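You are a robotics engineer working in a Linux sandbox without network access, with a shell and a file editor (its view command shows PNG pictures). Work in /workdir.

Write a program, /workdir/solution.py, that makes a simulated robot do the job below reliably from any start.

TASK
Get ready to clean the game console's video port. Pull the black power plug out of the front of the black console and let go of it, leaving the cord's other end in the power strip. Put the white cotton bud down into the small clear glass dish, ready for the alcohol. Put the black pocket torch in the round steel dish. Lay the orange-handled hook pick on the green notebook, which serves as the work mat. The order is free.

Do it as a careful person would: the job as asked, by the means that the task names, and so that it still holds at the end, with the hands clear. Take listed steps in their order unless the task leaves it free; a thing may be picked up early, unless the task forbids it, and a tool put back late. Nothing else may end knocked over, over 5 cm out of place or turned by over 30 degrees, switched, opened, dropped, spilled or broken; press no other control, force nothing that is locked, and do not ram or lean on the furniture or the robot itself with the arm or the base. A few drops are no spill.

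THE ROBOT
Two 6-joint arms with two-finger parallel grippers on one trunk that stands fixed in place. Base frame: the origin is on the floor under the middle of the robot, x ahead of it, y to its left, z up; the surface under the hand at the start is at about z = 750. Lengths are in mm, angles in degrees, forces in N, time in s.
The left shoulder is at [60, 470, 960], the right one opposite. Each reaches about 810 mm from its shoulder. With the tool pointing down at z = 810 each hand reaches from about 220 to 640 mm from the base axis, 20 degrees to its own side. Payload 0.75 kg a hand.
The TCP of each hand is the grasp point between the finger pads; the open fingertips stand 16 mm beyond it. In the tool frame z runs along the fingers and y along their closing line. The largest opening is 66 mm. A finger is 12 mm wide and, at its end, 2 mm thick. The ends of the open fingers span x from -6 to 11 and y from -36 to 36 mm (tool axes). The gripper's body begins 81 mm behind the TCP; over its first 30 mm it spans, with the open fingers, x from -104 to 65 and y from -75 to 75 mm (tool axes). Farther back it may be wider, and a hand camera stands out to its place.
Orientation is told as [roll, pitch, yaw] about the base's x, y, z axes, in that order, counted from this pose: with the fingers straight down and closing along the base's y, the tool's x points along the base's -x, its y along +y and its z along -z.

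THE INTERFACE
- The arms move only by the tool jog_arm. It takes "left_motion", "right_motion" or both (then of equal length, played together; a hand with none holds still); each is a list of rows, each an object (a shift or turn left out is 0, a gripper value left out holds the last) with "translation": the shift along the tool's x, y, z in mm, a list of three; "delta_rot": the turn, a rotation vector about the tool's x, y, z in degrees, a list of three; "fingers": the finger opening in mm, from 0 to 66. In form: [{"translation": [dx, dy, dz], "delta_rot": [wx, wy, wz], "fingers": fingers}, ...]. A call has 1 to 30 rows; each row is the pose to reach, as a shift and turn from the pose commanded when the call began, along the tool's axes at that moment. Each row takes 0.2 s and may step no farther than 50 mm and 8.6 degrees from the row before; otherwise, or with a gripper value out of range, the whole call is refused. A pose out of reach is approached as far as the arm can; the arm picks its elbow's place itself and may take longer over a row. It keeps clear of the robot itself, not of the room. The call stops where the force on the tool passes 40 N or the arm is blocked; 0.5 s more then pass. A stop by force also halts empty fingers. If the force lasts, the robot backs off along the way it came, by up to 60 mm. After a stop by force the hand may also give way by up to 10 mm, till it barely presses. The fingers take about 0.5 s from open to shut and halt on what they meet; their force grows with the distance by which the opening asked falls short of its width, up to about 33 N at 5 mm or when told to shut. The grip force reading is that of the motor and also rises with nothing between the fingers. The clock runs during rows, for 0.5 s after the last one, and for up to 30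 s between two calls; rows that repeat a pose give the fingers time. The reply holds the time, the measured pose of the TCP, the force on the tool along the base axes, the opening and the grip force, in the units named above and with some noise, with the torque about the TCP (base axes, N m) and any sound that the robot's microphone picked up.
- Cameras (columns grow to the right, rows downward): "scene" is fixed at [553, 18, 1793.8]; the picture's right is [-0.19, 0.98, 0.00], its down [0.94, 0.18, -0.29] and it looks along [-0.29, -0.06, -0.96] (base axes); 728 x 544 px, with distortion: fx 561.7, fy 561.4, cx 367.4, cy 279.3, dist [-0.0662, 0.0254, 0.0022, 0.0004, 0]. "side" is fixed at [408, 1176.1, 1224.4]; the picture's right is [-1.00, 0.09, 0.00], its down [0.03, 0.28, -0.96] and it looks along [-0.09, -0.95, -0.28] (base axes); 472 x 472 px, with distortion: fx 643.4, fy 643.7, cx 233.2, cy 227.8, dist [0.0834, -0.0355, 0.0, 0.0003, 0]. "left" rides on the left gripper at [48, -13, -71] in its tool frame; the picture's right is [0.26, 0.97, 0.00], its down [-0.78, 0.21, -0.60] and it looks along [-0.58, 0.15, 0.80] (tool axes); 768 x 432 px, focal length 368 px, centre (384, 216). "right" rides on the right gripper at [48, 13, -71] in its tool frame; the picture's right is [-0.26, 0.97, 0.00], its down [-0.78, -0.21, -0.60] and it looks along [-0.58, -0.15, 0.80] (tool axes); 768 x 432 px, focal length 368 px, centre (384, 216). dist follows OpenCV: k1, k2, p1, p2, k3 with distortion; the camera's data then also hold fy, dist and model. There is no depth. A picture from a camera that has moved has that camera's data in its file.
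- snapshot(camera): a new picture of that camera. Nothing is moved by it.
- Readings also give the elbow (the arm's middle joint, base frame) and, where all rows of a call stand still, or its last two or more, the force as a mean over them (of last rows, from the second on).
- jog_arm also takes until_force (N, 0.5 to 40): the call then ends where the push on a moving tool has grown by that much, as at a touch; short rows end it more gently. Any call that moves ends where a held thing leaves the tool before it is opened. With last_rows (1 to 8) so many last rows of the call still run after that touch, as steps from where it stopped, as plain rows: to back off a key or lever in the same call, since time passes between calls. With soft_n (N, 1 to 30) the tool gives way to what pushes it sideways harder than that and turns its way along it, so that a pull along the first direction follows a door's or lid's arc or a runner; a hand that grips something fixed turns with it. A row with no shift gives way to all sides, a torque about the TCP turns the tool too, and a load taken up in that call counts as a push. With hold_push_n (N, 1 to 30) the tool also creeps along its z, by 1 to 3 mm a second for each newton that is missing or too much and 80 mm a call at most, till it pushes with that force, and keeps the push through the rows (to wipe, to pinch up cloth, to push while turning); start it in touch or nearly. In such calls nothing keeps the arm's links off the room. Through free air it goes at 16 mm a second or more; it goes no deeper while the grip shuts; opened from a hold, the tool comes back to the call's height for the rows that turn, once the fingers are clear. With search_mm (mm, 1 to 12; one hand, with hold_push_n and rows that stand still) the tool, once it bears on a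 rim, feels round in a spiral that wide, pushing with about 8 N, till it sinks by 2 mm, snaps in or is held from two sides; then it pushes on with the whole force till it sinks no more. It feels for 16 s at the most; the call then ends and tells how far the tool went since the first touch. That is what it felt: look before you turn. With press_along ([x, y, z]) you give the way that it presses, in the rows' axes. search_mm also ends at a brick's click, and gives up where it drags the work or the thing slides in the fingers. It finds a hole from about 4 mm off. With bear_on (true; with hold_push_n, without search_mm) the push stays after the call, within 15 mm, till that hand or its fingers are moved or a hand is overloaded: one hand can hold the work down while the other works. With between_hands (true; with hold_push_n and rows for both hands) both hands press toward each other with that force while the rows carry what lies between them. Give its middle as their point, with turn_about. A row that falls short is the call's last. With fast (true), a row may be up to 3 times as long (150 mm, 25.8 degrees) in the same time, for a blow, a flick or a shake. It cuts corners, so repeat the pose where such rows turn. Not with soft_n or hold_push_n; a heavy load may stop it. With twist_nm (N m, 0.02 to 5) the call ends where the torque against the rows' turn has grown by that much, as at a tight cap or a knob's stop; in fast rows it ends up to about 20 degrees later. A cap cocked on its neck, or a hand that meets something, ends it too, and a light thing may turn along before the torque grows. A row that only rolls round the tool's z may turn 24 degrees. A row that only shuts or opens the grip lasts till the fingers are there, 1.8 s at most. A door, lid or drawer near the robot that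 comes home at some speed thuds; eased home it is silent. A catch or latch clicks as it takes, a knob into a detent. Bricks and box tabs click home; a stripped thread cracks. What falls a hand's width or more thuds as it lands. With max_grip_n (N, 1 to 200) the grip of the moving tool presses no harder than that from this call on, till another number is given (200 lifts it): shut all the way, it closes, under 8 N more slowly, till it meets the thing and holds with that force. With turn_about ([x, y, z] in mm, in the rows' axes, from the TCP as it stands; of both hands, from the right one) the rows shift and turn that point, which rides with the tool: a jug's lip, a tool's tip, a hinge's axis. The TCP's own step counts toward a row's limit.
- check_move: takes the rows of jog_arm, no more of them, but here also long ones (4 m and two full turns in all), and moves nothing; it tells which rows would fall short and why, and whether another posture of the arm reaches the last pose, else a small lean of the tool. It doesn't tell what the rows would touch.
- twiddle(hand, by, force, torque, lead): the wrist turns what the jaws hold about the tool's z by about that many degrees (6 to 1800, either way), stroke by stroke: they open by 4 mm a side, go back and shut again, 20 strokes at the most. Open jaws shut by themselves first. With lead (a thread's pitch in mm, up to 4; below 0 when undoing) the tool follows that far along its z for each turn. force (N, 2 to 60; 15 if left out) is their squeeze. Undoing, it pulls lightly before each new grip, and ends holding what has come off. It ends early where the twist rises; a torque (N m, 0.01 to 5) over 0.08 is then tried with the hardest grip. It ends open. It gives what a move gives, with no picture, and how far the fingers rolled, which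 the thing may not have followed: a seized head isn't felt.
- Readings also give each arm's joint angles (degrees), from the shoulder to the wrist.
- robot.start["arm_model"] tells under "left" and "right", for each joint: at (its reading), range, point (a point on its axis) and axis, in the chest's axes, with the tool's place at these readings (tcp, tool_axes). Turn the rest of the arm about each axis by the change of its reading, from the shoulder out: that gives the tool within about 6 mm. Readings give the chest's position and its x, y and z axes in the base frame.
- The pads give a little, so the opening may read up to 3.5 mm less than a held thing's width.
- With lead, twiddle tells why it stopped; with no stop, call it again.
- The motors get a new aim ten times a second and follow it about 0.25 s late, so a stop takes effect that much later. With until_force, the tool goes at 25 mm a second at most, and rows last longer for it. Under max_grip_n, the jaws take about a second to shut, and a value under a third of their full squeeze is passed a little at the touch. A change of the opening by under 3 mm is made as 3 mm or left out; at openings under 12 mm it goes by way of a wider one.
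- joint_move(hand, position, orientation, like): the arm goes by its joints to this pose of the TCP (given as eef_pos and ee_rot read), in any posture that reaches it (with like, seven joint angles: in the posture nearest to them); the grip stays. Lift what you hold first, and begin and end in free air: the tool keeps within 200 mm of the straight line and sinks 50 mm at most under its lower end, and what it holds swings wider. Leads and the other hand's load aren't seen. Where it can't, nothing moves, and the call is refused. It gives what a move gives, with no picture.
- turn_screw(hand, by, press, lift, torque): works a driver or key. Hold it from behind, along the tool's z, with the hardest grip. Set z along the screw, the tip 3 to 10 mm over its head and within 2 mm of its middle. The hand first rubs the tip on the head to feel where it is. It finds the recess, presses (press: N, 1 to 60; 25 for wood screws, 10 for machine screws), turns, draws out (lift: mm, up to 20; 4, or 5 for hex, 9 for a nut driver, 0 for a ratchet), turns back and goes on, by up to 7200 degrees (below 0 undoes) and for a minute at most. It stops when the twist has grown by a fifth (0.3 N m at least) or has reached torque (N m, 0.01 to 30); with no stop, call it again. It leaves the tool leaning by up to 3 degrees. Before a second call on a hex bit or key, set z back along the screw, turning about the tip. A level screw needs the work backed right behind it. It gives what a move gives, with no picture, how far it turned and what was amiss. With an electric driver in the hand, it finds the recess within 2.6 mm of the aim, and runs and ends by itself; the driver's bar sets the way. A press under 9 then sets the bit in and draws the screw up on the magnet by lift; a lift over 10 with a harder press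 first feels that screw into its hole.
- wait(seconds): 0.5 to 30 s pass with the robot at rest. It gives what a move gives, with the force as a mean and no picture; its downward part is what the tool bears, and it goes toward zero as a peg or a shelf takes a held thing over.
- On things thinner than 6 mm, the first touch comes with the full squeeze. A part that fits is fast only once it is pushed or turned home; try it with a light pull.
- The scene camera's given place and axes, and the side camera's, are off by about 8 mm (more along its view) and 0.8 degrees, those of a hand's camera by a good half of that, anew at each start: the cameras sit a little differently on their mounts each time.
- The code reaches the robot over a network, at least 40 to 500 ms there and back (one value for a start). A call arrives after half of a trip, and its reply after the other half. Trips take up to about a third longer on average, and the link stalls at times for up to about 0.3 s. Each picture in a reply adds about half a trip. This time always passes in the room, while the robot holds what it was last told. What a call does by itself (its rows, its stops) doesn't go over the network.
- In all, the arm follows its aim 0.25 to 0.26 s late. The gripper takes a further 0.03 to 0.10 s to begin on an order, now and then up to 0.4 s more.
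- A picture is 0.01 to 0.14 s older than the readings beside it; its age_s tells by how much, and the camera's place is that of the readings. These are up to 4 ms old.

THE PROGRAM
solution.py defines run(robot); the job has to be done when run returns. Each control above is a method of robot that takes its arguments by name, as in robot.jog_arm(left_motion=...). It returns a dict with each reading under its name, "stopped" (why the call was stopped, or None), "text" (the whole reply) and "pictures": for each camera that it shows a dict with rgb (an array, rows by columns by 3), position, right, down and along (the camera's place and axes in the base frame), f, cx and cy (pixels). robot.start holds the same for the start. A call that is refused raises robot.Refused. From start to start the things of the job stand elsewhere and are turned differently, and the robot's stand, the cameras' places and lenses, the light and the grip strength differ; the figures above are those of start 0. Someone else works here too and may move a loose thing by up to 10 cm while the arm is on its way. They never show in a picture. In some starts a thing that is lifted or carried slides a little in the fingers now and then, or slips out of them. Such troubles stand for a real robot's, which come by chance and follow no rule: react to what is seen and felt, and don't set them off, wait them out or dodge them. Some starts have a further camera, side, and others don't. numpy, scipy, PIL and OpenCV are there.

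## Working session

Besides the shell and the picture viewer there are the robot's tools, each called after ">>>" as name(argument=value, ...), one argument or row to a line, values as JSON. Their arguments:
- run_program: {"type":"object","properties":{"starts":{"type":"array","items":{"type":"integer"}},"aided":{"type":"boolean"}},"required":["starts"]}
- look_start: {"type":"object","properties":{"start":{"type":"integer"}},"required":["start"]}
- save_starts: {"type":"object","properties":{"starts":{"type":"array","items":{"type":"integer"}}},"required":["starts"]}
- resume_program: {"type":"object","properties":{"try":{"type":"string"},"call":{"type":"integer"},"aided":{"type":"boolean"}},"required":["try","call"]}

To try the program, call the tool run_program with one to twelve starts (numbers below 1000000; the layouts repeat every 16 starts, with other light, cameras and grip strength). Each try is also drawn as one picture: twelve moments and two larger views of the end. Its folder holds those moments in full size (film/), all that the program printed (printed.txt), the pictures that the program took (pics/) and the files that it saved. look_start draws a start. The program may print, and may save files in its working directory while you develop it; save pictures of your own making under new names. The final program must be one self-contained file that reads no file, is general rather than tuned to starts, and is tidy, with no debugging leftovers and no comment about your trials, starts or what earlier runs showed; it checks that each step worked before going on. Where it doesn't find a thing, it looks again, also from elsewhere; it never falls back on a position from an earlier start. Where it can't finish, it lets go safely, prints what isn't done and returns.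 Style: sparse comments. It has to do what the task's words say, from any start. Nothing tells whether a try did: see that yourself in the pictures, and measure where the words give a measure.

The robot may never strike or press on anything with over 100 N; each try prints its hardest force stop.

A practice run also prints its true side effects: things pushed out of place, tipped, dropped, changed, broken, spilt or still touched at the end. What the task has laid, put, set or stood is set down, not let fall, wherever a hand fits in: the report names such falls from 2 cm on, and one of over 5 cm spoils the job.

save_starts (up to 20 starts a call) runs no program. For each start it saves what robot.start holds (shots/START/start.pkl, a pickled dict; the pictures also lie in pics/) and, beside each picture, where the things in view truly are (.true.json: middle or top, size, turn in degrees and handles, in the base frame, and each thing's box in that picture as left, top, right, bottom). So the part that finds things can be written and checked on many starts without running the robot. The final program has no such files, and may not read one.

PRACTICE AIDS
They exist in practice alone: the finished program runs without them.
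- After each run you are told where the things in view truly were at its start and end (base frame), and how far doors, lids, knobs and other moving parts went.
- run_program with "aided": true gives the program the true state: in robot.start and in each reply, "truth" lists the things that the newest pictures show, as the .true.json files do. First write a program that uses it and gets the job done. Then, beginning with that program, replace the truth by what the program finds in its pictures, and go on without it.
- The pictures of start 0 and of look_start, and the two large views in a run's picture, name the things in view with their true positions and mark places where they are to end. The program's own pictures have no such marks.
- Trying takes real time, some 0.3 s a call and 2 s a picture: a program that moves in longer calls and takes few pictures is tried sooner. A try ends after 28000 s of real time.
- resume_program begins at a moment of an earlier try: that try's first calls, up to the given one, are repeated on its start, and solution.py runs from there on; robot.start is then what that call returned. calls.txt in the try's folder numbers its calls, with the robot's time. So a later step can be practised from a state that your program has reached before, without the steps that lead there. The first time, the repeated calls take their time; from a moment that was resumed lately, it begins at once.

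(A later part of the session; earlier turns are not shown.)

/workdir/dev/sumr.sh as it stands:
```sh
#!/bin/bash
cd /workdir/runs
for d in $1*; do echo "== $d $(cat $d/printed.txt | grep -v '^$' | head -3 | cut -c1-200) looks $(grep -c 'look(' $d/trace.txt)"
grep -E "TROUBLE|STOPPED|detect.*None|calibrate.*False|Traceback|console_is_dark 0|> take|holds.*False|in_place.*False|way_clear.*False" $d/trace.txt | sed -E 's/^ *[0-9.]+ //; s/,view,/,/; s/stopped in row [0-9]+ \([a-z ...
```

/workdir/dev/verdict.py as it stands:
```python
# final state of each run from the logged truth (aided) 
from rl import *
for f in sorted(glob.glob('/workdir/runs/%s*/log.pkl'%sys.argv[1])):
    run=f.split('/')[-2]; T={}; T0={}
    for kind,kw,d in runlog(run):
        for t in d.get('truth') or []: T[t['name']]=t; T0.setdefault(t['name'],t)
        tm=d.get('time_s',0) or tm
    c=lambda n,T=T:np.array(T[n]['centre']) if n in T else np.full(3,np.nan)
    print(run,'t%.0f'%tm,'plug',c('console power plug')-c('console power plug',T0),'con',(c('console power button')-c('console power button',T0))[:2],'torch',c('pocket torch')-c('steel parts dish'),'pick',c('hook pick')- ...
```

>>> run_program(
  starts=[48,50,52,55,56,57,58,59,60,61,62],
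  aided=true,
)

```text
start 48: the program ran to its end; ended at 458 s after 238 calls; force stops 0; side effects: none; picture: runs/024_start48/film.png
truly, at the start (base frame, mm): console power plug middle [607.0, -98.0, 779.0], turned -90.0 degrees; cotton bud middle [327.0, -23.0, 752.0], turned -99.0 degrees; small glass dish middle [387.0, -82.0, 767.0], turned 152.0 degrees; pocket torch middle [431.0, -220.0, 760.0], turned -91.0 degrees; steel parts dish middle [298.0, -316.0, 771.0], turned 102.0 degrees; hook pick middle [233.0, -80.0, 758.0], turned 79.0 degrees; notebook middle [325.0, 236.0, 756.0], turned 155.0 degrees; torch button middle [430.0, -235.0, 770.0], slid to -0.0 (shut 0.0, open 2.0); wooden toothpick middle [465.0, -253.0, 753.0], turned 13.0 degrees; bottle cap middle [635.0, -322.0, 937.0], turned -102.0 degrees; alcohol bottle middle [635.0, -322.0, 846.0], turned -102.0 degrees; console video plug middle [515.0, 97.0, 755.0], turned -140.0 degrees; console power cord middle [642.0, -154.0, 763.0]; console power button middle [672.0, -84.0, 807.0], slid to -0.0 (shut 0.0, open 2.0); power strip switch middle [722.0, -225.0, 783.0], turned to 12.0 degrees (shut -12.0, open 12.0)
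truly, at the end (base frame, mm): console power plug middle [585.0, -121.0, 760.0], turned -78.0 degrees; cotton bud middle [398.0, -86.0, 779.0], turned 160.0 degrees; small glass dish middle [387.0, -82.0, 767.0], turned 152.0 degrees; pocket torch middle [299.0, -313.0, 774.0], turned -90.0 degrees; steel parts dish middle [299.0, -316.0, 771.0], turned 102.0 degrees; hook pick middle [324.0, 239.0, 771.0], turned 61.0 degrees; notebook middle [329.0, 233.0, 756.0], turned 155.0 degrees; number two button middle [482.0, 544.0, 779.0], slid to -0.0 (shut 0.0, open 2.0); number three button middle [482.0, 525.0, 779.0], slid to -0.0 (shut 0.0, open 2.0); number one button middle [482.0, 563.0, 779.0], slid to -0.0 (shut 0.0, open 2.0); number four button middle [482.0, 506.0, 779.0], slid to -0.0 (shut 0.0, open 2.0); left thumb stick middle [507.0, 579.0, 791.0], turned to 0.0 degrees (shut 0.0, open 20.0); right thumb stick middle [507.0, 491.0, 791.0], turned to 0.0 degrees (shut 0.0, open 20.0); link button middle [506.0, 535.0, 779.0], slid to -0.0 (shut 0.0, open 2.0); game controller middle [480.0, 535.0, 764.0], turned -90.0 degrees; left stick dome middle [507.0, 579.0, 778.0], turned to -0.0 degrees (shut 0.0, open 20.0)
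truly, parts that move: torch button slides from 0 (shut) to 2 (open) mm: -0 at the start, -0 to -0 on the way, -0 at the end; console power button slides from 0 (shut) to 2 (open) mm: -0 at the start, -0 to -0 on the way, -0 at the end; power strip switch turns from -12 (shut) to 12 (open) degrees: 12 at the start, 12 to 12 on the way, 12 at the end; number two button slides from 0 (shut) to 2 (open) mm: -0 at the start, -0 to -0 on the way, -0 at the end; number three button slides from 0 (shut) to 2 (open) mm: -0 at the start, -0 to -0 on the way, -0 at the end; number one button slides from 0 (shut) to 2 (open) mm: -0 at the start, -0 to -0 on the way, -0 at the end; number four button slides from 0 (shut) to 2 (open) mm: -0 at the start, -0 to -0 on the way, -0 at the end; left thumb stick turns from 0 (shut) to 20 (open) degrees: 0 at the start, 0 to 0 on the way, 0 at the end

start 50: the program ran to its end; ended at 533 s after 290 calls; force stops 0; side effects: none; picture: runs/024_start50/film.png
truly, at the start (base frame, mm): console power plug middle [657.0, -148.0, 779.0], turned -90.0 degrees; cotton bud middle [405.0, 8.0, 752.0], turned -65.0 degrees; small glass dish middle [323.0, -141.0, 767.0], turned 73.0 degrees; pocket torch middle [481.0, -270.0, 760.0], turned -91.0 degrees; steel parts dish middle [339.0, -387.0, 771.0], turned 56.0 degrees; hook pick middle [386.0, -213.0, 758.0], turned 172.0 degrees; notebook middle [337.0, 211.0, 756.0], turned -86.0 degrees; bottle cap middle [685.0, -372.0, 937.0], turned -102.0 degrees; torch button middle [480.0, -285.0, 770.0], slid to -0.0 (shut 0.0, open 2.0); wooden toothpick middle [515.0, -302.0, 753.0], turned 13.0 degrees; alcohol bottle middle [685.0, -372.0, 846.0], turned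 -102.0 degrees; console video plug middle [565.0, 47.0, 755.0], turned -140.0 degrees
truly, at the end (base frame, mm): console power plug middle [635.0, -174.0, 760.0], turned -79.0 degrees; cotton bud middle [333.0, -147.0, 779.0], turned -29.0 degrees; small glass dish middle [323.0, -141.0, 767.0], turned 73.0 degrees; pocket torch middle [340.0, -384.0, 774.0], turned -100.0 degrees; steel parts dish middle [339.0, -387.0, 771.0], turned 56.0 degrees; hook pick middle [339.0, 202.0, 771.0], turned -180.0 degrees; notebook middle [337.0, 211.0, 756.0], turned -86.0 degrees; torch button middle [337.0, -398.0, 784.0], slid to -0.0 (shut 0.0, open 2.0); number one button middle [532.0, 513.0, 779.0], slid to -0.0 (shut 0.0, open 2.0); number two button middle [532.0, 494.0, 779.0], slid to -0.0 (shut 0.0, open 2.0); number three button middle [532.0, 475.0, 779.0], slid to -0.0 (shut 0.0, open 2.0); number four button middle [532.0, 456.0, 779.0], slid to -0.0 (shut 0.0, open 2.0); game controller middle [530.0, 485.0, 764.0], turned -90.0 degrees; link button middle [556.0, 485.0, 779.0], slid to -0.0 (shut 0.0, open 2.0); right thumb stick middle [557.0, 441.0, 791.0], turned to 0.0 degrees (shut 0.0, open 20.0); right stick dome middle [557.0, 441.0, 778.0], turned to -0.0 degrees (shut 0.0, open 20.0)
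truly, parts that move: torch button slides from 0 (shut) to 2 (open) mm: -0 at the start, -0 to -0 on the way, -0 at the end; number one button slides from 0 (shut) to 2 (open) mm: -0 at the start, -0 to -0 on the way, -0 at the end; number two button slides from 0 (shut) to 2 (open) mm: -0 at the start, -0 to -0 on the way, -0 at the end; number three button slides from 0 (shut) to 2 (open) mm: -0 at the start, -0 to -0 on the way, -0 at the end; number four button slides from 0 (shut) to 2 (open) mm: -0 at the start, -0 to -0 on the way, -0 at the end; link button slides from 0 (shut) to 2 (open) mm: -0 at the start, -0 to -0 on the way, -0 at the end; right thumb stick turns from 0 (shut) to 20 (open) degrees: 0 at the start, 0 to 0 on the way, 0 at the end; right stick dome turns from 0 (shut) to 20 (open) degrees: -0 at the start, -0 to -0 on the way, -0 at the end

start 52: the program ran to its end; ended at 484 s after 246 calls; force stops 0; side effects: none; picture: runs/024_start52/film.png
truly, at the start (base frame, mm): console power plug middle [607.0, -98.0, 779.0], turned -90.0 degrees; cotton bud middle [379.0, -11.0, 752.0], turned -137.0 degrees; small glass dish middle [385.0, -96.0, 767.0], turned -76.0 degrees; pocket torch middle [431.0, -220.0, 760.0], turned -91.0 degrees; steel parts dish middle [261.0, -214.0, 771.0], turned -97.0 degrees; hook pick middle [224.0, -1.0, 758.0], turned -101.0 degrees; notebook middle [303.0, 284.0, 756.0], turned 89.0 degrees; console video plug middle [515.0, 97.0, 755.0], turned -140.0 degrees; torch button middle [430.0, -235.0, 770.0], slid to -0.0 (shut 0.0, open 2.0); video lead middle [612.0, 251.0, 754.0]; wooden toothpick middle [465.0, -253.0, 753.0], turned 13.0 degrees; bottle cap middle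 [635.0, -322.0, 937.0], turned -102.0 degrees; right thumb stick middle [507.0, 491.0, 791.0], turned to 0.0 degrees (shut 0.0, open 20.0); console power button middle [672.0, -84.0, 807.0], slid to -0.0 (shut 0.0, open 2.0); disc lid middle [746.0, 53.0, 809.0], turned to -0.0 degrees (shut 0.0, open 100.0); right stick dome middle [507.0, 491.0, 778.0], turned to 0.0 degrees (shut 0.0, open 20.0)
truly, at the end (base frame, mm): console power plug middle [583.0, -120.0, 760.0], turned -75.0 degrees; cotton bud middle [396.0, -101.0, 779.0], turned 150.0 degrees; small glass dish middle [385.0, -96.0, 767.0], turned -76.0 degrees; pocket torch middle [259.0, -208.0, 774.0], turned -72.0 degrees; steel parts dish middle [261.0, -214.0, 771.0], turned -97.0 degrees; hook pick middle [298.0, 292.0, 771.0], turned 0.0 degrees; notebook middle [303.0, 291.0, 756.0], turned 88.0 degrees; number two button middle [482.0, 544.0, 779.0], slid to -0.0 (shut 0.0, open 2.0); number three button middle [482.0, 525.0, 779.0], slid to -0.0 (shut 0.0, open 2.0); number one button middle [482.0, 563.0, 779.0], slid to -0.0 (shut 0.0, open 2.0); number four button middle [482.0, 506.0, 779.0], slid to -0.0 (shut 0.0, open 2.0); left thumb stick middle [507.0, 579.0, 791.0], turned to 0.0 degrees (shut 0.0, open 20.0); right thumb stick middle [507.0, 491.0, 791.0], turned to 0.0 degrees (shut 0.0, open 20.0); link button middle [506.0, 535.0, 779.0], slid to -0.0 (shut 0.0, open 2.0); game controller middle [480.0, 535.0, 764.0], turned -90.0 degrees; left stick dome middle [507.0, 579.0, 778.0], turned to 0.0 degrees (shut 0.0, open 20.0)
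truly, parts that move: torch button slides from 0 (shut) to 2 (open) mm: -0 at the start, -0 to -0 on the way, -0 at the end; right thumb stick turns from 0 (shut) to 20 (open) degrees: 0 at the start, 0 to 0 on the way, 0 at the end; console power button slides from 0 (shut) to 2 (open) mm: -0 at the start, -0 to -0 on the way, -0 at the end; disc lid turns from 0 (shut) to 100 (open) degrees: -0 at the start, -0 to -0 on the way, -0 at the end; right stick dome turns from 0 (shut) to 20 (open) degrees: 0 at the start, 0 to 0 on the way, 0 at the end; number two button slides from 0 (shut) to 2 (open) mm: -0 at the start, -0 to -0 on the way, -0 at the end; number three button slides from 0 (shut) to 2 (open) mm: -0 at the start, -0 to -0 on the way, -0 at the end; number one button slides from 0 (shut) to 2 (open) mm: -0 at the start, -0 to -0 on the way, -0 at the end

start 55: the program ran to its end; ended at 480 s after 237 calls; force stops 0; side effects: none; picture: runs/024_start55/film.png
truly, at the start (base frame, mm): console power plug middle [657.0, -248.0, 779.0], turned -90.0 degrees; cotton bud middle [298.0, -165.0, 752.0], turned 24.0 degrees; small glass dish middle [485.0, -186.0, 767.0], turned -104.0 degrees; pocket torch middle [481.0, -370.0, 760.0], turned -91.0 degrees; steel parts dish middle [351.0, -372.0, 771.0], turned -101.0 degrees; hook pick middle [326.0, -240.0, 758.0], turned -168.0 degrees; notebook middle [404.0, 124.0, 756.0], turned 10.0 degrees; torch button middle [480.0, -385.0, 770.0], slid to -0.0 (shut 0.0, open 2.0); console video plug middle [565.0, -53.0, 755.0], turned -140.0 degrees; wooden toothpick middle [515.0, -402.0, 753.0], turned 13.0 degrees; bottle cap middle [685.0, -472.0, 937.0], turned -102.0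 degrees; alcohol bottle middle [685.0, -472.0, 846.0], turned -102.0 degrees; video lead middle [662.0, 102.0, 754.0]
truly, at the end (base frame, mm): console power plug middle [638.0, -270.0, 760.0], turned -80.0 degrees; cotton bud middle [481.0, -175.0, 779.0], turned -60.0 degrees; small glass dish middle [485.0, -186.0, 767.0], turned -104.0 degrees; pocket torch middle [349.0, -375.0, 774.0], turned -90.0 degrees; steel parts dish middle [351.0, -372.0, 771.0], turned -101.0 degrees; hook pick middle [407.0, 130.0, 771.0], turned 79.0 degrees; notebook middle [408.0, 122.0, 756.0], turned 11.0 degrees; torch button middle [348.0, -390.0, 784.0], slid to -0.0 (shut 0.0, open 2.0); number three button middle [532.0, 376.0, 779.0], slid to -0.0 (shut 0.0, open 2.0); game controller middle [530.0, 385.0, 764.0], turned -90.0 degrees; number four button middle [532.0, 357.0, 779.0], slid to -0.0 (shut 0.0, open 2.0); wooden toothpick middle [516.0, -403.0, 751.0], turned 12.0 degrees; right thumb stick middle [557.0, 341.0, 791.0], turned to 0.0 degrees (shut 0.0, open 20.0); bottle cap middle [685.0, -472.0, 937.0], turned -102.0 degrees; right stick dome middle [557.0, 341.0, 778.0], turned to 0.0 degrees (shut 0.0, open 20.0); alcohol bottle middle [685.0, -472.0, 846.0], turned -102.0 degrees
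truly, parts that move: torch button slides from 0 (shut) to 2 (open) mm: -0 at the start, -0 to -0 on the way, -0 at the end; number three button slides from 0 (shut) to 2 (open) mm: -0 at the start, -0 to -0 on the way, -0 at the end; number four button slides from 0 (shut) to 2 (open) mm: -0 at the start, -0 to -0 on the way, -0 at the end; link button slides from 0 (shut) to 2 (open) mm: -0 at the start, -0 to -0 on the way, -0 at the end; right thumb stick turns from 0 (shut) to 20 (open) degrees: 0 at the start, 0 to 0 on the way, 0 at the end; right stick dome turns from 0 (shut) to 20 (open) degrees: 0 at the start, 0 to 0 on the way, 0 at the end; number two button slides from 0 (shut) to 2 (open) mm: -0 at the start, -0 to -0 on the way, -0 at the end; number one button slides from 0 (shut) to 2 (open) mm: -0 at the start, -0 to -0 on the way, -0 at the end

start 56: the program ran to its end; ended at 455 s after 247 calls; force stops 2, the hardest at 40 N; side effects: none; picture: runs/024_start56/film.png
truly, at the start (base frame, mm): console power plug middle [657.0, -198.0, 779.0], turned -90.0 degrees; cotton bud middle [408.0, 14.0, 752.0], turned -46.0 degrees; small glass dish middle [473.0, -194.0, 767.0], turned 61.0 degrees; pocket torch middle [481.0, -320.0, 760.0], turned -91.0 degrees; steel parts dish middle [352.0, -347.0, 771.0], turned 14.0 degrees; hook pick middle [388.0, -90.0, 758.0], turned 4.0 degrees; notebook middle [341.0, 225.0, 756.0], turned 15.0 degrees; torch button middle [480.0, -335.0, 770.0], slid to -0.0 (shut 0.0, open 2.0); wooden toothpick middle [515.0, -353.0, 753.0], turned 13.0 degrees; console video plug middle [565.0, -3.0, 755.0], turned -140.0 degrees; bottle cap middle [685.0, -422.0, 937.0], turned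 -102.0 degrees; alcohol bottle middle [685.0, -422.0, 846.0], turned -102.0 degrees; video lead middle [662.0, 151.0, 754.0]; console power cord middle [692.0, -254.0, 763.0]; console power button middle [722.0, -184.0, 807.0], slid to -0.0 (shut 0.0, open 2.0)
truly, at the end (base frame, mm): console power plug middle [638.0, -223.0, 760.0], turned -81.0 degrees; cotton bud middle [481.0, -203.0, 779.0], turned -47.0 degrees; small glass dish middle [473.0, -194.0, 767.0], turned 61.0 degrees; pocket torch middle [351.0, -341.0, 774.0], turned -90.0 degrees; steel parts dish middle [352.0, -347.0, 771.0], turned 14.0 degrees; hook pick middle [336.0, 226.0, 771.0], turned 101.0 degrees; notebook middle [336.0, 224.0, 756.0], turned 15.0 degrees; torch button middle [351.0, -356.0, 784.0], slid to -0.0 (shut 0.0, open 2.0); left thumb stick middle [557.0, 479.0, 791.0], turned to 0.0 degrees (shut 0.0, open 20.0); number three button middle [532.0, 425.0, 779.0], slid to -0.0 (shut 0.0, open 2.0); left stick dome middle [557.0, 479.0, 778.0], turned to 0.0 degrees (shut 0.0, open 20.0); number four button middle [532.0, 406.0, 779.0], slid to -0.0 (shut 0.0, open 2.0); game controller middle [530.0, 435.0, 764.0], turned -90.0 degrees; link button middle [556.0, 435.0, 779.0], slid to -0.0 (shut 0.0, open 2.0); right thumb stick middle [557.0, 391.0, 791.0], turned to 0.0 degrees (shut 0.0, open 20.0); right stick dome middle [557.0, 391.0, 778.0], turned to 0.0 degrees (shut 0.0, open 20.0)
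truly, parts that move: torch button slides from 0 (shut) to 2 (open) mm: -0 at the start, -0 to -0 on the way, -0 at the end; console power button slides from 0 (shut) to 2 (open) mm: -0 at the start, -0 to -0 on the way, -0 at the end; left thumb stick turns from 0 (shut) to 20 (open) degrees: 0 at the start, 0 to 0 on the way, 0 at the end; number three button slides from 0 (shut) to 2 (open) mm: -0 at the start, -0 to -0 on the way, -0 at the end; left stick dome turns from 0 (shut) to 20 (open) degrees: 0 at the start, 0 to 0 on the way, 0 at the end; number four button slides from 0 (shut) to 2 (open) mm: -0 at the start, -0 to -0 on the way, -0 at the end; link button slides from 0 (shut) to 2 (open) mm: -0 at the start, -0 to -0 on the way, -0 at the end; right thumb stick turns from 0 (shut) to 20 (open) degrees: 0 at the start, 0 to 0 on the way, 0 at the end

start 57: the program ran to its end; ended at 568 s after 342 calls; force stops 15, the hardest at 40 N; side effects: none; picture: runs/024_start57/film.png
truly, at the start (base frame, mm): console power plug middle [607.0, -98.0, 779.0], turned -90.0 degrees; cotton bud middle [420.0, 79.0, 752.0], turned -74.0 degrees; small glass dish middle [404.0, -83.0, 767.0], turned 71.0 degrees; pocket torch middle [431.0, -220.0, 760.0], turned -91.0 degrees; steel parts dish middle [269.0, -202.0, 771.0], turned 94.0 degrees; hook pick middle [240.0, 15.0, 758.0], turned -90.0 degrees; notebook middle [304.0, 298.0, 756.0], turned 164.0 degrees; console video plug middle [515.0, 97.0, 755.0], turned -140.0 degrees; torch button middle [430.0, -235.0, 770.0], slid to -0.0 (shut 0.0, open 2.0); wooden toothpick middle [465.0, -252.0, 753.0], turned 13.0 degrees; bottle cap middle [635.0, -322.0, 937.0],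 turned -102.0 degrees; video lead middle [612.0, 252.0, 754.0]; alcohol bottle middle [635.0, -322.0, 846.0], turned -102.0 degrees; console power button middle [672.0, -84.0, 807.0], slid to -0.0 (shut 0.0, open 2.0); console power cord middle [642.0, -154.0, 763.0]
truly, at the end (base frame, mm): console power plug middle [586.0, -127.0, 760.0], turned -77.0 degrees; cotton bud middle [403.0, -95.0, 779.0], turned -90.0 degrees; small glass dish middle [404.0, -83.0, 767.0], turned 71.0 degrees; pocket torch middle [269.0, -195.0, 774.0], turned -72.0 degrees; steel parts dish middle [272.0, -200.0, 771.0], turned 94.0 degrees; hook pick middle [304.0, 298.0, 771.0], turned -110.0 degrees; notebook middle [303.0, 298.0, 756.0], turned 164.0 degrees; number two button middle [482.0, 544.0, 779.0], slid to -0.0 (shut 0.0, open 2.0); number three button middle [482.0, 525.0, 779.0], slid to -0.0 (shut 0.0, open 2.0); number one button middle [482.0, 563.0, 779.0], slid to -0.0 (shut 0.0, open 2.0); number four button middle [482.0, 506.0, 779.0], slid to -0.0 (shut 0.0, open 2.0); left thumb stick middle [507.0, 579.0, 791.0], turned to 0.0 degrees (shut 0.0, open 20.0); right thumb stick middle [507.0, 491.0, 791.0], turned to 0.0 degrees (shut 0.0, open 20.0); link button middle [506.0, 535.0, 779.0], slid to -0.0 (shut 0.0, open 2.0); game controller middle [480.0, 535.0, 764.0], turned -90.0 degrees; left stick dome middle [507.0, 579.0, 778.0], turned to -0.0 degrees (shut 0.0, open 20.0)
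truly, parts that move: torch button slides from 0 (shut) to 2 (open) mm: -0 at the start, -0 to -0 on the way, -0 at the end; console power button slides from 0 (shut) to 2 (open) mm: -0 at the start, -0 to -0 on the way, -0 at the end; number two button slides from 0 (shut) to 2 (open) mm: -0 at the start, -0 to -0 on the way, -0 at the end; number three button slides from 0 (shut) to 2 (open) mm: -0 at the start, -0 to -0 on the way, -0 at the end; number one button slides from 0 (shut) to 2 (open) mm: -0 at the start, -0 to -0 on the way, -0 at the end; number four button slides from 0 (shut) to 2 (open) mm: -0 at the start, -0 to -0 on the way, -0 at the end; left thumb stick turns from 0 (shut) to 20 (open) degrees: 0 at the start, 0 to 0 on the way, 0 at the end; right thumb stick turns from 0 (shut) to 20 (open) degrees: 0 at the start, 0 to 0 on the way, 0 at the end

start 58: the program ran to its end; ended at 643 s after 337 calls; force stops 0; side effects: none; picture: runs/024_start58/film.png
truly, at the start (base frame, mm): console power plug middle [657.0, -148.0, 779.0], turned -90.0 degrees; cotton bud middle [443.0, 53.0, 752.0], turned 95.0 degrees; small glass dish middle [534.0, -211.0, 767.0], turned 12.0 degrees; pocket torch middle [481.0, -270.0, 760.0], turned -91.0 degrees; steel parts dish middle [329.0, -322.0, 771.0], turned -56.0 degrees; hook pick middle [445.0, -88.0, 758.0], turned -130.0 degrees; notebook middle [306.0, 118.0, 756.0], turned 180.0 degrees; bottle cap middle [685.0, -372.0, 937.0], turned -102.0 degrees; torch button middle [480.0, -285.0, 770.0], slid to -0.0 (shut 0.0, open 2.0); wooden toothpick middle [515.0, -303.0, 753.0], turned 13.0 degrees; alcohol bottle middle [685.0, -372.0, 846.0], turned -102.0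 degrees; console video plug middle [565.0, 47.0, 755.0], turned -140.0 degrees
truly, at the end (base frame, mm): console power plug middle [640.0, -172.0, 760.0], turned -74.0 degrees; cotton bud middle [528.0, -200.0, 780.0], turned 109.0 degrees; small glass dish middle [534.0, -211.0, 767.0], turned 12.0 degrees; pocket torch middle [326.0, -317.0, 774.0], turned -90.0 degrees; steel parts dish middle [329.0, -322.0, 771.0], turned -55.0 degrees; hook pick middle [305.0, 113.0, 771.0], turned -110.0 degrees; notebook middle [306.0, 117.0, 756.0], turned 180.0 degrees; torch button middle [326.0, -331.0, 784.0], slid to -0.0 (shut 0.0, open 2.0); game controller middle [530.0, 485.0, 764.0], turned -90.0 degrees; bottle cap middle [685.0, -372.0, 937.0], turned -102.0 degrees; wooden toothpick middle [517.0, -301.0, 751.0], turned 13.0 degrees; flowered mug middle [559.0, -820.0, 802.0], turned -132.0 degrees; small usb plug middle [626.0, 398.0, 754.0], turned 175.0 degrees; alcohol bottle middle [685.0, -372.0, 846.0], turned -102.0 degrees
truly, parts that move: torch button slides from 0 (shut) to 2 (open) mm: -0 at the start, -0 to -0 on the way, -0 at the end; number four button slides from 0 (shut) to 2 (open) mm: -0 at the start, -0 to -0 on the way, -0 at the end; right thumb stick turns from 0 (shut) to 20 (open) degrees: 0 at the start, 0 to 0 on the way, 0 at the end; number three button slides from 0 (shut) to 2 (open) mm: -0 at the start, -0 to -0 on the way, -0 at the end; right stick dome turns from 0 (shut) to 20 (open) degrees: -0 at the start, -0 to -0 on the way, -0 at the end; number two button slides from 0 (shut) to 2 (open) mm: -0 at the start, -0 to -0 on the way, -0 at the end; number one button slides from 0 (shut) to 2 (open) mm: -0 at the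 start, -0 to -0 on the way, -0 at the end; link button slides from 0 (shut) to 2 (open) mm: -0 at the start, -0 to -0 on the way, -0 at the end

start 59: the program ran to its end; ended at 470 s after 243 calls; force stops 2, the hardest at 61 N; side effects: none; picture: runs/024_start59/film.png
truly, at the start (base frame, mm): console power plug middle [607.0, -248.0, 779.0], turned -90.0 degrees; cotton bud middle [436.0, -72.0, 752.0], turned -142.0 degrees; small glass dish middle [343.0, -267.0, 767.0], turned -109.0 degrees; pocket torch middle [431.0, -370.0, 760.0], turned -91.0 degrees; steel parts dish middle [297.0, -427.0, 771.0], turned -172.0 degrees; hook pick middle [261.0, -123.0, 758.0], turned 167.0 degrees; notebook middle [334.0, 147.0, 756.0], turned -90.0 degrees; bottle cap middle [635.0, -472.0, 937.0], turned -102.0 degrees; torch button middle [430.0, -385.0, 770.0], slid to -0.0 (shut 0.0, open 2.0); console video plug middle [515.0, -53.0, 755.0], turned -140.0 degrees; wooden toothpick middle [465.0, -403.0, 753.0], turned 13.0 degrees; alcohol bottle middle [635.0, -472.0, 846.0], turned -102.0 degrees; video lead middle [612.0, 101.0, 754.0]; console power cord middle [642.0, -304.0, 763.0]; console power button middle [672.0, -234.0, 807.0], slid to -0.0 (shut 0.0, open 2.0); power strip switch middle [722.0, -375.0, 783.0], turned to 12.0 degrees (shut -12.0, open 12.0)
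truly, at the end (base frame, mm): console power plug middle [580.0, -271.0, 760.0], turned -70.0 degrees; cotton bud middle [350.0, -277.0, 779.0], turned 119.0 degrees; small glass dish middle [343.0, -267.0, 767.0], turned -109.0 degrees; pocket torch middle [298.0, -420.0, 774.0], turned -92.0 degrees; steel parts dish middle [299.0, -426.0, 771.0], turned -170.0 degrees; hook pick middle [332.0, 141.0, 771.0], turned 69.0 degrees; notebook middle [336.0, 146.0, 756.0], turned -89.0 degrees; torch button middle [298.0, -435.0, 784.0], slid to -0.0 (shut 0.0, open 2.0); left thumb stick middle [507.0, 429.0, 791.0], turned to 0.0 degrees (shut 0.0, open 20.0); bottle cap middle [635.0, -472.0, 937.0], turned -102.0 degrees; left stick dome middle [507.0, 429.0, 778.0], turned to -0.0 degrees (shut 0.0, open 20.0); number two button middle [482.0, 394.0, 779.0], slid to -0.0 (shut 0.0, open 2.0); wooden toothpick middle [470.0, -403.0, 751.0], turned 13.0 degrees; number three button middle [482.0, 375.0, 779.0], slid to -0.0 (shut 0.0, open 2.0); link button middle [506.0, 385.0, 779.0], slid to -0.0 (shut 0.0, open 2.0); game controller middle [480.0, 385.0, 764.0], turned -90.0 degrees
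truly, parts that move: torch button slides from 0 (shut) to 2 (open) mm: -0 at the start, -0 to -0 on the way, -0 at the end; console power button slides from 0 (shut) to 2 (open) mm: -0 at the start, -0 to -0 on the way, -0 at the end; power strip switch turns from -12 (shut) to 12 (open) degrees: 12 at the start, 12 to 12 on the way, 12 at the end; left thumb stick turns from 0 (shut) to 20 (open) degrees: 0 at the start, 0 to 0 on the way, 0 at the end; number two button slides from 0 (shut) to 2 (open) mm: -0 at the start, -0 to -0 on the way, -0 at the end; left stick dome turns from 0 (shut) to 20 (open) degrees: -0 at the start, -0 to -0 on the way, -0 at the end; link button slides from 0 (shut) to 2 (open) mm: -0 at the start, -0 to -0 on the way, -0 at the end; number four button slides from 0 (shut) to 2 (open) mm: -0 at the start, -0 to -0 on the way, -0 at the end

start 60: the program ran to its end; ended at 539 s after 297 calls; force stops 0; side effects: none; picture: runs/024_start60/film.png
truly, at the start (base frame, mm): console power plug middle [607.0, -198.0, 779.0], turned -90.0 degrees; cotton bud middle [399.0, -42.0, 752.0], turned -149.0 degrees; small glass dish middle [422.0, -188.0, 767.0], turned 46.0 degrees; pocket torch middle [431.0, -320.0, 760.0], turned -91.0 degrees; steel parts dish middle [324.0, -443.0, 771.0], turned -3.0 degrees; hook pick middle [254.0, -110.0, 758.0], turned 47.0 degrees; notebook middle [303.0, 201.0, 756.0], turned 9.0 degrees; console video plug middle [515.0, -3.0, 755.0], turned -140.0 degrees; torch button middle [430.0, -335.0, 770.0], slid to -0.0 (shut 0.0, open 2.0); bottle cap middle [635.0, -422.0, 937.0], turned -102.0 degrees; wooden toothpick middle [465.0, -353.0, 753.0], turned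 13.0 degrees; video lead middle [612.0, 151.0, 754.0]; alcohol bottle middle [635.0, -422.0, 846.0], turned -102.0 degrees; console power button middle [672.0, -184.0, 807.0], slid to -0.0 (shut 0.0, open 2.0); disc lid middle [746.0, -47.0, 809.0], turned to -0.0 degrees (shut 0.0, open 100.0)
truly, at the end (base frame, mm): console power plug middle [585.0, -221.0, 760.0], turned -76.0 degrees; cotton bud middle [412.0, -183.0, 779.0], turned 150.0 degrees; small glass dish middle [422.0, -188.0, 767.0], turned 46.0 degrees; pocket torch middle [325.0, -438.0, 774.0], turned -120.0 degrees; steel parts dish middle [324.0, -443.0, 771.0], turned -3.0 degrees; hook pick middle [297.0, 202.0, 771.0], turned 70.0 degrees; notebook middle [297.0, 203.0, 756.0], turned 8.0 degrees; torch button middle [318.0, -451.0, 784.0], slid to -0.0 (shut 0.0, open 2.0); number one button middle [482.0, 463.0, 779.0], slid to -0.0 (shut 0.0, open 2.0); left thumb stick middle [507.0, 479.0, 791.0], turned to 0.0 degrees (shut 0.0, open 20.0); number two button middle [482.0, 444.0, 779.0], slid to -0.0 (shut 0.0, open 2.0); number three button middle [482.0, 425.0, 779.0], slid to -0.0 (shut 0.0, open 2.0); number four button middle [482.0, 406.0, 779.0], slid to -0.0 (shut 0.0, open 2.0); link button middle [506.0, 435.0, 779.0], slid to -0.0 (shut 0.0, open 2.0); game controller middle [480.0, 435.0, 764.0], turned -90.0 degrees; right thumb stick middle [507.0, 391.0, 791.0], turned to 0.0 degrees (shut 0.0, open 20.0)
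truly, parts that move: torch button slides from 0 (shut) to 2 (open) mm: -0 at the start, -0 to -0 on the way, -0 at the end; console power button slides from 0 (shut) to 2 (open) mm: -0 at the start, -0 to -0 on the way, -0 at the end; disc lid turns from 0 (shut) to 100 (open) degrees: -0 at the start, -0 to -0 on the way, -0 at the end; number one button slides from 0 (shut) to 2 (open) mm: -0 at the start, -0 to -0 on the way, -0 at the end; left thumb stick turns from 0 (shut) to 20 (open) degrees: 0 at the start, 0 to 0 on the way, 0 at the end; number two button slides from 0 (shut) to 2 (open) mm: -0 at the start, -0 to -0 on the way, -0 at the end; left stick dome turns from 0 (shut) to 20 (open) degrees: 0 at the start, 0 to 0 on the way, 0 at the end; number three button slides from 0 (shut) to 2 (open) mm: -0 at the start, -0 to -0 on the way, -0 at the end

start 61: the program ran to its end; ended at 417 s after 240 calls; force stops 1, the hardest at 40 N; side effects: none; picture: runs/024_start61/film.png
truly, at the start (base frame, mm): console power plug middle [657.0, -148.0, 779.0], turned -90.0 degrees; cotton bud middle [407.0, -134.0, 752.0], turned 86.0 degrees; small glass dish middle [514.0, -124.0, 767.0], turned -159.0 degrees; pocket torch middle [481.0, -270.0, 760.0], turned -91.0 degrees; steel parts dish middle [368.0, -329.0, 771.0], turned 87.0 degrees; hook pick middle [362.0, 5.0, 758.0], turned -24.0 degrees; notebook middle [354.0, 210.0, 756.0], turned -82.0 degrees; console video plug middle [565.0, 47.0, 755.0], turned -140.0 degrees; torch button middle [480.0, -285.0, 770.0], slid to -0.0 (shut 0.0, open 2.0); wooden toothpick middle [515.0, -302.0, 753.0], turned 13.0 degrees; bottle cap middle [685.0, -372.0, 937.0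], turned -102.0 degrees; alcohol bottle middle [685.0, -372.0, 846.0], turned -102.0 degrees; video lead middle [662.0, 202.0, 754.0]; console power button middle [722.0, -134.0, 807.0], slid to -0.0 (shut 0.0, open 2.0)
truly, at the end (base frame, mm): console power plug middle [643.0, -156.0, 760.0], turned -82.0 degrees; cotton bud middle [525.0, -130.0, 779.0], turned 152.0 degrees; small glass dish middle [515.0, -123.0, 767.0], turned -159.0 degrees; pocket torch middle [368.0, -327.0, 774.0], turned -90.0 degrees; steel parts dish middle [368.0, -329.0, 771.0], turned 88.0 degrees; hook pick middle [351.0, 209.0, 771.0], turned 10.0 degrees; notebook middle [354.0, 211.0, 756.0], turned -83.0 degrees; torch button middle [368.0, -342.0, 784.0], slid to -0.0 (shut 0.0, open 2.0); number one button middle [532.0, 514.0, 779.0], slid to -0.0 (shut 0.0, open 2.0); number two button middle [532.0, 495.0, 779.0], slid to -0.0 (shut 0.0, open 2.0); number three button middle [532.0, 476.0, 779.0], slid to -0.0 (shut 0.0, open 2.0); left thumb stick middle [557.0, 529.0, 791.0], turned to 0.0 degrees (shut 0.0, open 20.0); number four button middle [532.0, 457.0, 779.0], slid to -0.0 (shut 0.0, open 2.0); left stick dome middle [557.0, 529.0, 778.0], turned to 0.0 degrees (shut 0.0, open 20.0); game controller middle [530.0, 485.0, 764.0], turned -90.0 degrees; link button middle [556.0, 485.0, 779.0], slid to -0.0 (shut 0.0, open 2.0)
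truly, parts that move: torch button slides from 0 (shut) to 2 (open) mm: -0 at the start, -0 to -0 on the way, -0 at the end; console power button slides from 0 (shut) to 2 (open) mm: -0 at the start, -0 to -0 on the way, -0 at the end; number one button slides from 0 (shut) to 2 (open) mm: -0 at the start, -0 to -0 on the way, -0 at the end; number two button slides from 0 (shut) to 2 (open) mm: -0 at the start, -0 to -0 on the way, -0 at the end; number three button slides from 0 (shut) to 2 (open) mm: -0 at the start, -0 to -0 on the way, -0 at the end; left thumb stick turns from 0 (shut) to 20 (open) degrees: 0 at the start, 0 to 0 on the way, 0 at the end; number four button slides from 0 (shut) to 2 (open) mm: -0 at the start, -0 to -0 on the way, -0 at the end; left stick dome turns from 0 (shut) to 20 (open) degrees: 0 at the start, 0 to 0 on the way, 0 at the end

start 62: the program ran to its end; ended at 480 s after 246 calls; force stops 2, the hardest at 40 N; side effects: none; picture: runs/024_start62/film.png
truly, at the start (base frame, mm): console power plug middle [607.0, -98.0, 779.0], turned -90.0 degrees; cotton bud middle [349.0, 60.0, 752.0], turned -109.0 degrees; small glass dish middle [490.0, -59.0, 767.0], turned -76.0 degrees; pocket torch middle [431.0, -220.0, 760.0], turned -91.0 degrees; steel parts dish middle [285.0, -336.0, 771.0], turned 77.0 degrees; hook pick middle [274.0, 20.0, 758.0], turned -57.0 degrees; notebook middle [313.0, 237.0, 756.0], turned 175.0 degrees; torch button middle [430.0, -235.0, 770.0], slid to -0.0 (shut 0.0, open 2.0); wooden toothpick middle [465.0, -253.0, 753.0], turned 13.0 degrees; bottle cap middle [635.0, -322.0, 937.0], turned -102.0 degrees; alcohol bottle middle [635.0, -322.0, 846.0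], turned -102.0 degrees; console video plug middle [515.0, 97.0, 755.0], turned -140.0 degrees; console power cord middle [642.0, -154.0, 763.0]; console power button middle [672.0, -84.0, 807.0], slid to -0.0 (shut 0.0, open 2.0); power strip switch middle [722.0, -225.0, 783.0], turned to 12.0 degrees (shut -12.0, open 12.0)
truly, at the end (base frame, mm): console power plug middle [588.0, -121.0, 760.0], turned -79.0 degrees; cotton bud middle [494.0, -71.0, 779.0], turned -70.0 degrees; small glass dish middle [490.0, -59.0, 767.0], turned -76.0 degrees; pocket torch middle [282.0, -333.0, 774.0], turned -89.0 degrees; steel parts dish middle [285.0, -336.0, 771.0], turned 77.0 degrees; hook pick middle [310.0, 238.0, 771.0], turned -90.0 degrees; notebook middle [313.0, 237.0, 756.0], turned 175.0 degrees; number two button middle [482.0, 544.0, 779.0], slid to -0.0 (shut 0.0, open 2.0); number three button middle [482.0, 525.0, 779.0], slid to -0.0 (shut 0.0, open 2.0); number one button middle [482.0, 563.0, 779.0], slid to -0.0 (shut 0.0, open 2.0); number four button middle [482.0, 506.0, 779.0], slid to -0.0 (shut 0.0, open 2.0); left thumb stick middle [507.0, 579.0, 791.0], turned to 0.0 degrees (shut 0.0, open 20.0); right thumb stick middle [507.0, 491.0, 791.0], turned to 0.0 degrees (shut 0.0, open 20.0); link button middle [506.0, 535.0, 779.0], slid to -0.0 (shut 0.0, open 2.0); game controller middle [480.0, 535.0, 764.0], turned -90.0 degrees; left stick dome middle [507.0, 579.0, 778.0], turned to -0.0 degrees (shut 0.0, open 20.0)
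truly, parts that move: torch button slides from 0 (shut) to 2 (open) mm: -0 at the start, -0 to -0 on the way, -0 at the end; console power button slides from 0 (shut) to 2 (open) mm: -0 at the start, -0 to -0 on the way, -0 at the end; power strip switch turns from -12 (shut) to 12 (open) degrees: 12 at the start, 12 to 12 on the way, 12 at the end; number two button slides from 0 (shut) to 2 (open) mm: -0 at the start, -0 to -0 on the way, -0 at the end; number three button slides from 0 (shut) to 2 (open) mm: -0 at the start, -0 to -0 on the way, -0 at the end; number one button slides from 0 (shut) to 2 (open) mm: -0 at the start, -0 to -0 on the way, -0 at the end; number four button slides from 0 (shut) to 2 (open) mm: -0 at the start, -0 to -0 on the way, -0 at the end; left thumb stick turns from 0 (shut) to 20 (open) degrees: 0 at the start, 0 to 0 on the way, 0 at the end
```

```bash
cd /workdir/dev; sed -i 's/T0={}$/T0={}; tm=0/' verdict.py; python3 verdict.py 024; ./sumr.sh 024 40
```

```text
024_start48 t457 plug [-22. -23. -19.] con [0. 0.] torch [0. 3. 3.] pick [-5.  6. 15.] bud [11. -4. 12.]
024_start50 t533 plug [-22. -26. -19.] con [0. 0.] torch [1. 3. 3.] pick [ 2. -9. 15.] bud [10. -6. 12.]
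024_start52 t484 plug [-24. -22. -19.] con [0. 0.] torch [-2.  6.  3.] pick [-5.  1. 15.] bud [11. -5. 12.]
024_start55 t480 plug [-19. -22. -19.] con [0. 0.] torch [-2. -3.  3.] pick [-1.  8. 15.] bud [-4. 11. 12.]
024_start56 t455 plug [-19. -25. -19.] con [0. 0.] torch [-1.  6.  3.] pick [ 0.  2. 15.] bud [ 8. -9. 12.]
024_start57 t568 plug [-21. -29. -19.] con [1. 0.] torch [-3.  5.  3.] pick [ 1.  0. 15.] bud [ -1. -12.  12.]
024_start58 t643 plug [-17. -24. -19.] con [0. 0.] torch [-3.  5.  3.] pick [-1. -4. 15.] bud [-6. 11. 13.]
024_start59 t470 plug [-27. -23. -19.] con [-8. -1.] torch [-1.  6.  3.] pick [-4. -5. 15.] bud [  7. -10.  12.]
024_start60 t539 plug [-22. -23. -19.] con [0. 0.] torch [1. 5. 3.] pick [ 0. -1. 15.] bud [-10.   5.  12.]
024_start61 t417 plug [-14.  -8. -19.] con [0. 0.] torch [0. 2. 3.] pick [-3. -2. 15.] bud [10. -7. 12.]
024_start62 t480 plug [-19. -23. -19.] con [0. 0.] torch [-3.  3.  3.] pick [-3.  1. 15.] bud [  4. -12.  12.]
== 024_start48  looks 30
c59 T(torch);c125 T(pick);c167 T(bud);
== 024_start50  looks 34
c60 T(torch);c137 T(pick);c175 T(pick);c220 T(bud);
== 024_start52  looks 28
c64 T(torch);c132 T(pick);c178 T(bud);
== 024_start55  looks 29
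c56 T(torch);c124 T(pick);c172 T(bud);
== 024_start56  looks 34
c44 STOPPED right the force on the tool passed its limit at 40 N  pos [584, -176, 942] gap 66;c44 look(left,notebook,Spot(340,228|100 s01),None,..) TROUBLE the right arm was stopped: the force on the tool;c61 T(torch);c62 STOPPED left the force on the tool passed its limit at 40 N  pos [404, 37, 856] gap 66;c62 look(right,torch,Spot(476,-321|269 s14),R(y-91 t-0),..) TROUBLE the left arm was stopped: the force on the;c62 take(torch) TROUBLE the left arm was stopped: the force on the tool passed its limit at 40 N ;c63 T(torch);c141 T(pick);c188 T(bud);
== 024_start57  looks 47
c41 detect(view,console,[590, -200, 750]) -> None ;c63 detect(view,bud,[429, 59, 752]) -> None ;c64 STOPPED left the force on the tool passed its limit at 40 N  pos [468, 127, 849] gap 66;c64 look(right,bud,Spot(243,-37|91 s00),None,..) TROUBLE the left arm was stopped: the force on the tool passe;c67 T(torch);c68 STOPPED left the force on the tool passed its limit at 40 N  pos [467, 132, 849] gap 66;c68 look(right,steel dish,Spot(272,-202|0 s05),None,..) TROUBLE the left arm was stopped: the force on the too;c68 take(torch) TROUBLE the left arm was stopped: the force on the tool passed its limit at 40 N ;c69 T(torch);c126 STOPPED right the force on the tool passed its limit at 40 N  pos [596, -94, 779] gap 20;c142 T(pick);c186 T(bud);c209 STOPPED left the force on the tool passed its limit at 40 N  pos [355, -42, 851] gap 0;c209 deliver(left) TROUBLE the left arm was stopped: the force on the tool passed its limit at 40 N ;c211 STOPPED left the force on the tool passed its limit at 40 N  pos [347, -34, 841] gap 0;c211 look(left,glass,Spot(402,-83|0 s10),R(y-90 t-0),..) TROUBLE the left arm was stopped: the force on the to;c211 deliver(left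) TROUBLE the left arm was stopped: the force on the tool passed its limit at 40 N ;c216 STOPPED left the force on the tool passed its limit at 40 N  pos [347, -43, 854] gap 0;c216 deliver(left) TROUBLE the left arm was stopped: the force on the tool passed its limit at 40 N ;c221 STOPPED left the force on the tool passed its limit at 40 N  pos [346, -42, 852] gap 0;c221 deliver(left) TROUBLE the left arm was stopped: the force on the tool passed its limit at 40 N ;c226 STOPPED left the force on the tool passed its limit at 40 N  pos [348, -40, 853] gap 0;c226 deliver(left) TROUBLE the left arm was stopped: the force on the tool passed its limit at 40 N ;c231 STOPPED left the force on the tool passed its limit at 40 N  pos [347, -42, 858] gap 0;c231 deliver(left) TROUBLE the left arm was stopped: the force on the tool passed its limit at 40 N ;c233 STOPPED left the force on the tool passed its limit at 40 N  pos [346, -37, 847] gap 0;c233 look(left,glass,Spot(401,-81|0 s17),R(y-90 t-0),..) TROUBLE the left arm was stopped: the force on the to;c233 deliver(left) TROUBLE the left arm was stopped: the force on the tool passed its limit at 40 N ;c238 STOPPED left the force on the tool passed its limit at 40 N  pos [346, -40, 849] gap 0;c238 deliver(left) TROUBLE the left arm was stopped: the force on the tool passed its limit at 40 N ;c243 STOPPED left the force on the tool passed its limit at 40 N  pos [347, -39, 854] gap 0;c243 deliver(left) TROUBLE the left arm was stopped: the force on the tool passed its limit at 40 N ;c277 T(bud);c307 STOPPED left the force on the tool passed its limit at 40 N  pos [354, -41, 855] gap 0;c307 deliver(left) TROUBLE the left arm was stopped: the force on the tool passed its limit at 40 N ;c312 STOPPED left the force on the tool passed its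 limit at 40 N  pos [348, -39, 857] gap 0;c312 deliver(left) TROUBLE the left arm was stopped: the force on the tool passed its limit at 40 N ;c317 STOPPED left the force on the tool passed its limit at 40 N  pos [348, -41, 858] gap 0;c317 deliver(left) TROUBLE the left arm was stopped: the force on the tool passed its limit at 40 N ;
== 024_start58  looks 46
c59 T(torch);c67 in_place(right,torch) -> False ;c138 T(pick);c194 T(bud);c215 STOPPED left the held thing left the tool pos [442, 68, 826] gap 0;c215 lay_aside(left,right) TROUBLE the left arm was stopped: the held thing left the tool;c215 deliver(left) TROUBLE the left arm was stopped: the held thing left the tool;c215 holds(left) -> False ;c216 T(bud);c265 T(bud);
== 024_start59  looks 32
c60 T(torch);c99 STOPPED right the force on the tool passed its limit at 61 N  pos [286, -418, 780] gap 31;c113 STOPPED right the force on the tool passed its limit at 40 N  pos [589, -245, 783] gap 20;c129 T(pick);c175 T(bud);
== 024_start60  looks 48
c57 detect(view,bud,[407, -36, 752]) -> None ;c59 detect(view,bud,[326, -444, 752]) -> None ;c64 T(torch);c70 in_place(right,torch) -> False ;c150 T(pick);c200 T(bud);c223 STOPPED right the held thing left the tool pos [390, -242, 896] gap 0;c223 deliver(right) TROUBLE the right arm was stopped: the held thing left the tool;c223 holds(right) -> False ;c224 T(bud);
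== 024_start61  looks 31
c56 T(torch);c106 STOPPED right the force on the tool passed its limit at 40 N  pos [648, -148, 784] gap 20;c124 T(pick);c165 T(bud);
== 024_start62  looks 30
c41 detect(view,console,[590, -200, 750]) -> None ;c62 T(torch);c116 STOPPED right the force on the tool passed its limit at 40 N  pos [591, -98, 781] gap 20;c136 T(pick);c178 T(bud);c243 STOPPED right the force on the tool passed its limit at 40 N  pos [499, -80, 935] gap 66;
```

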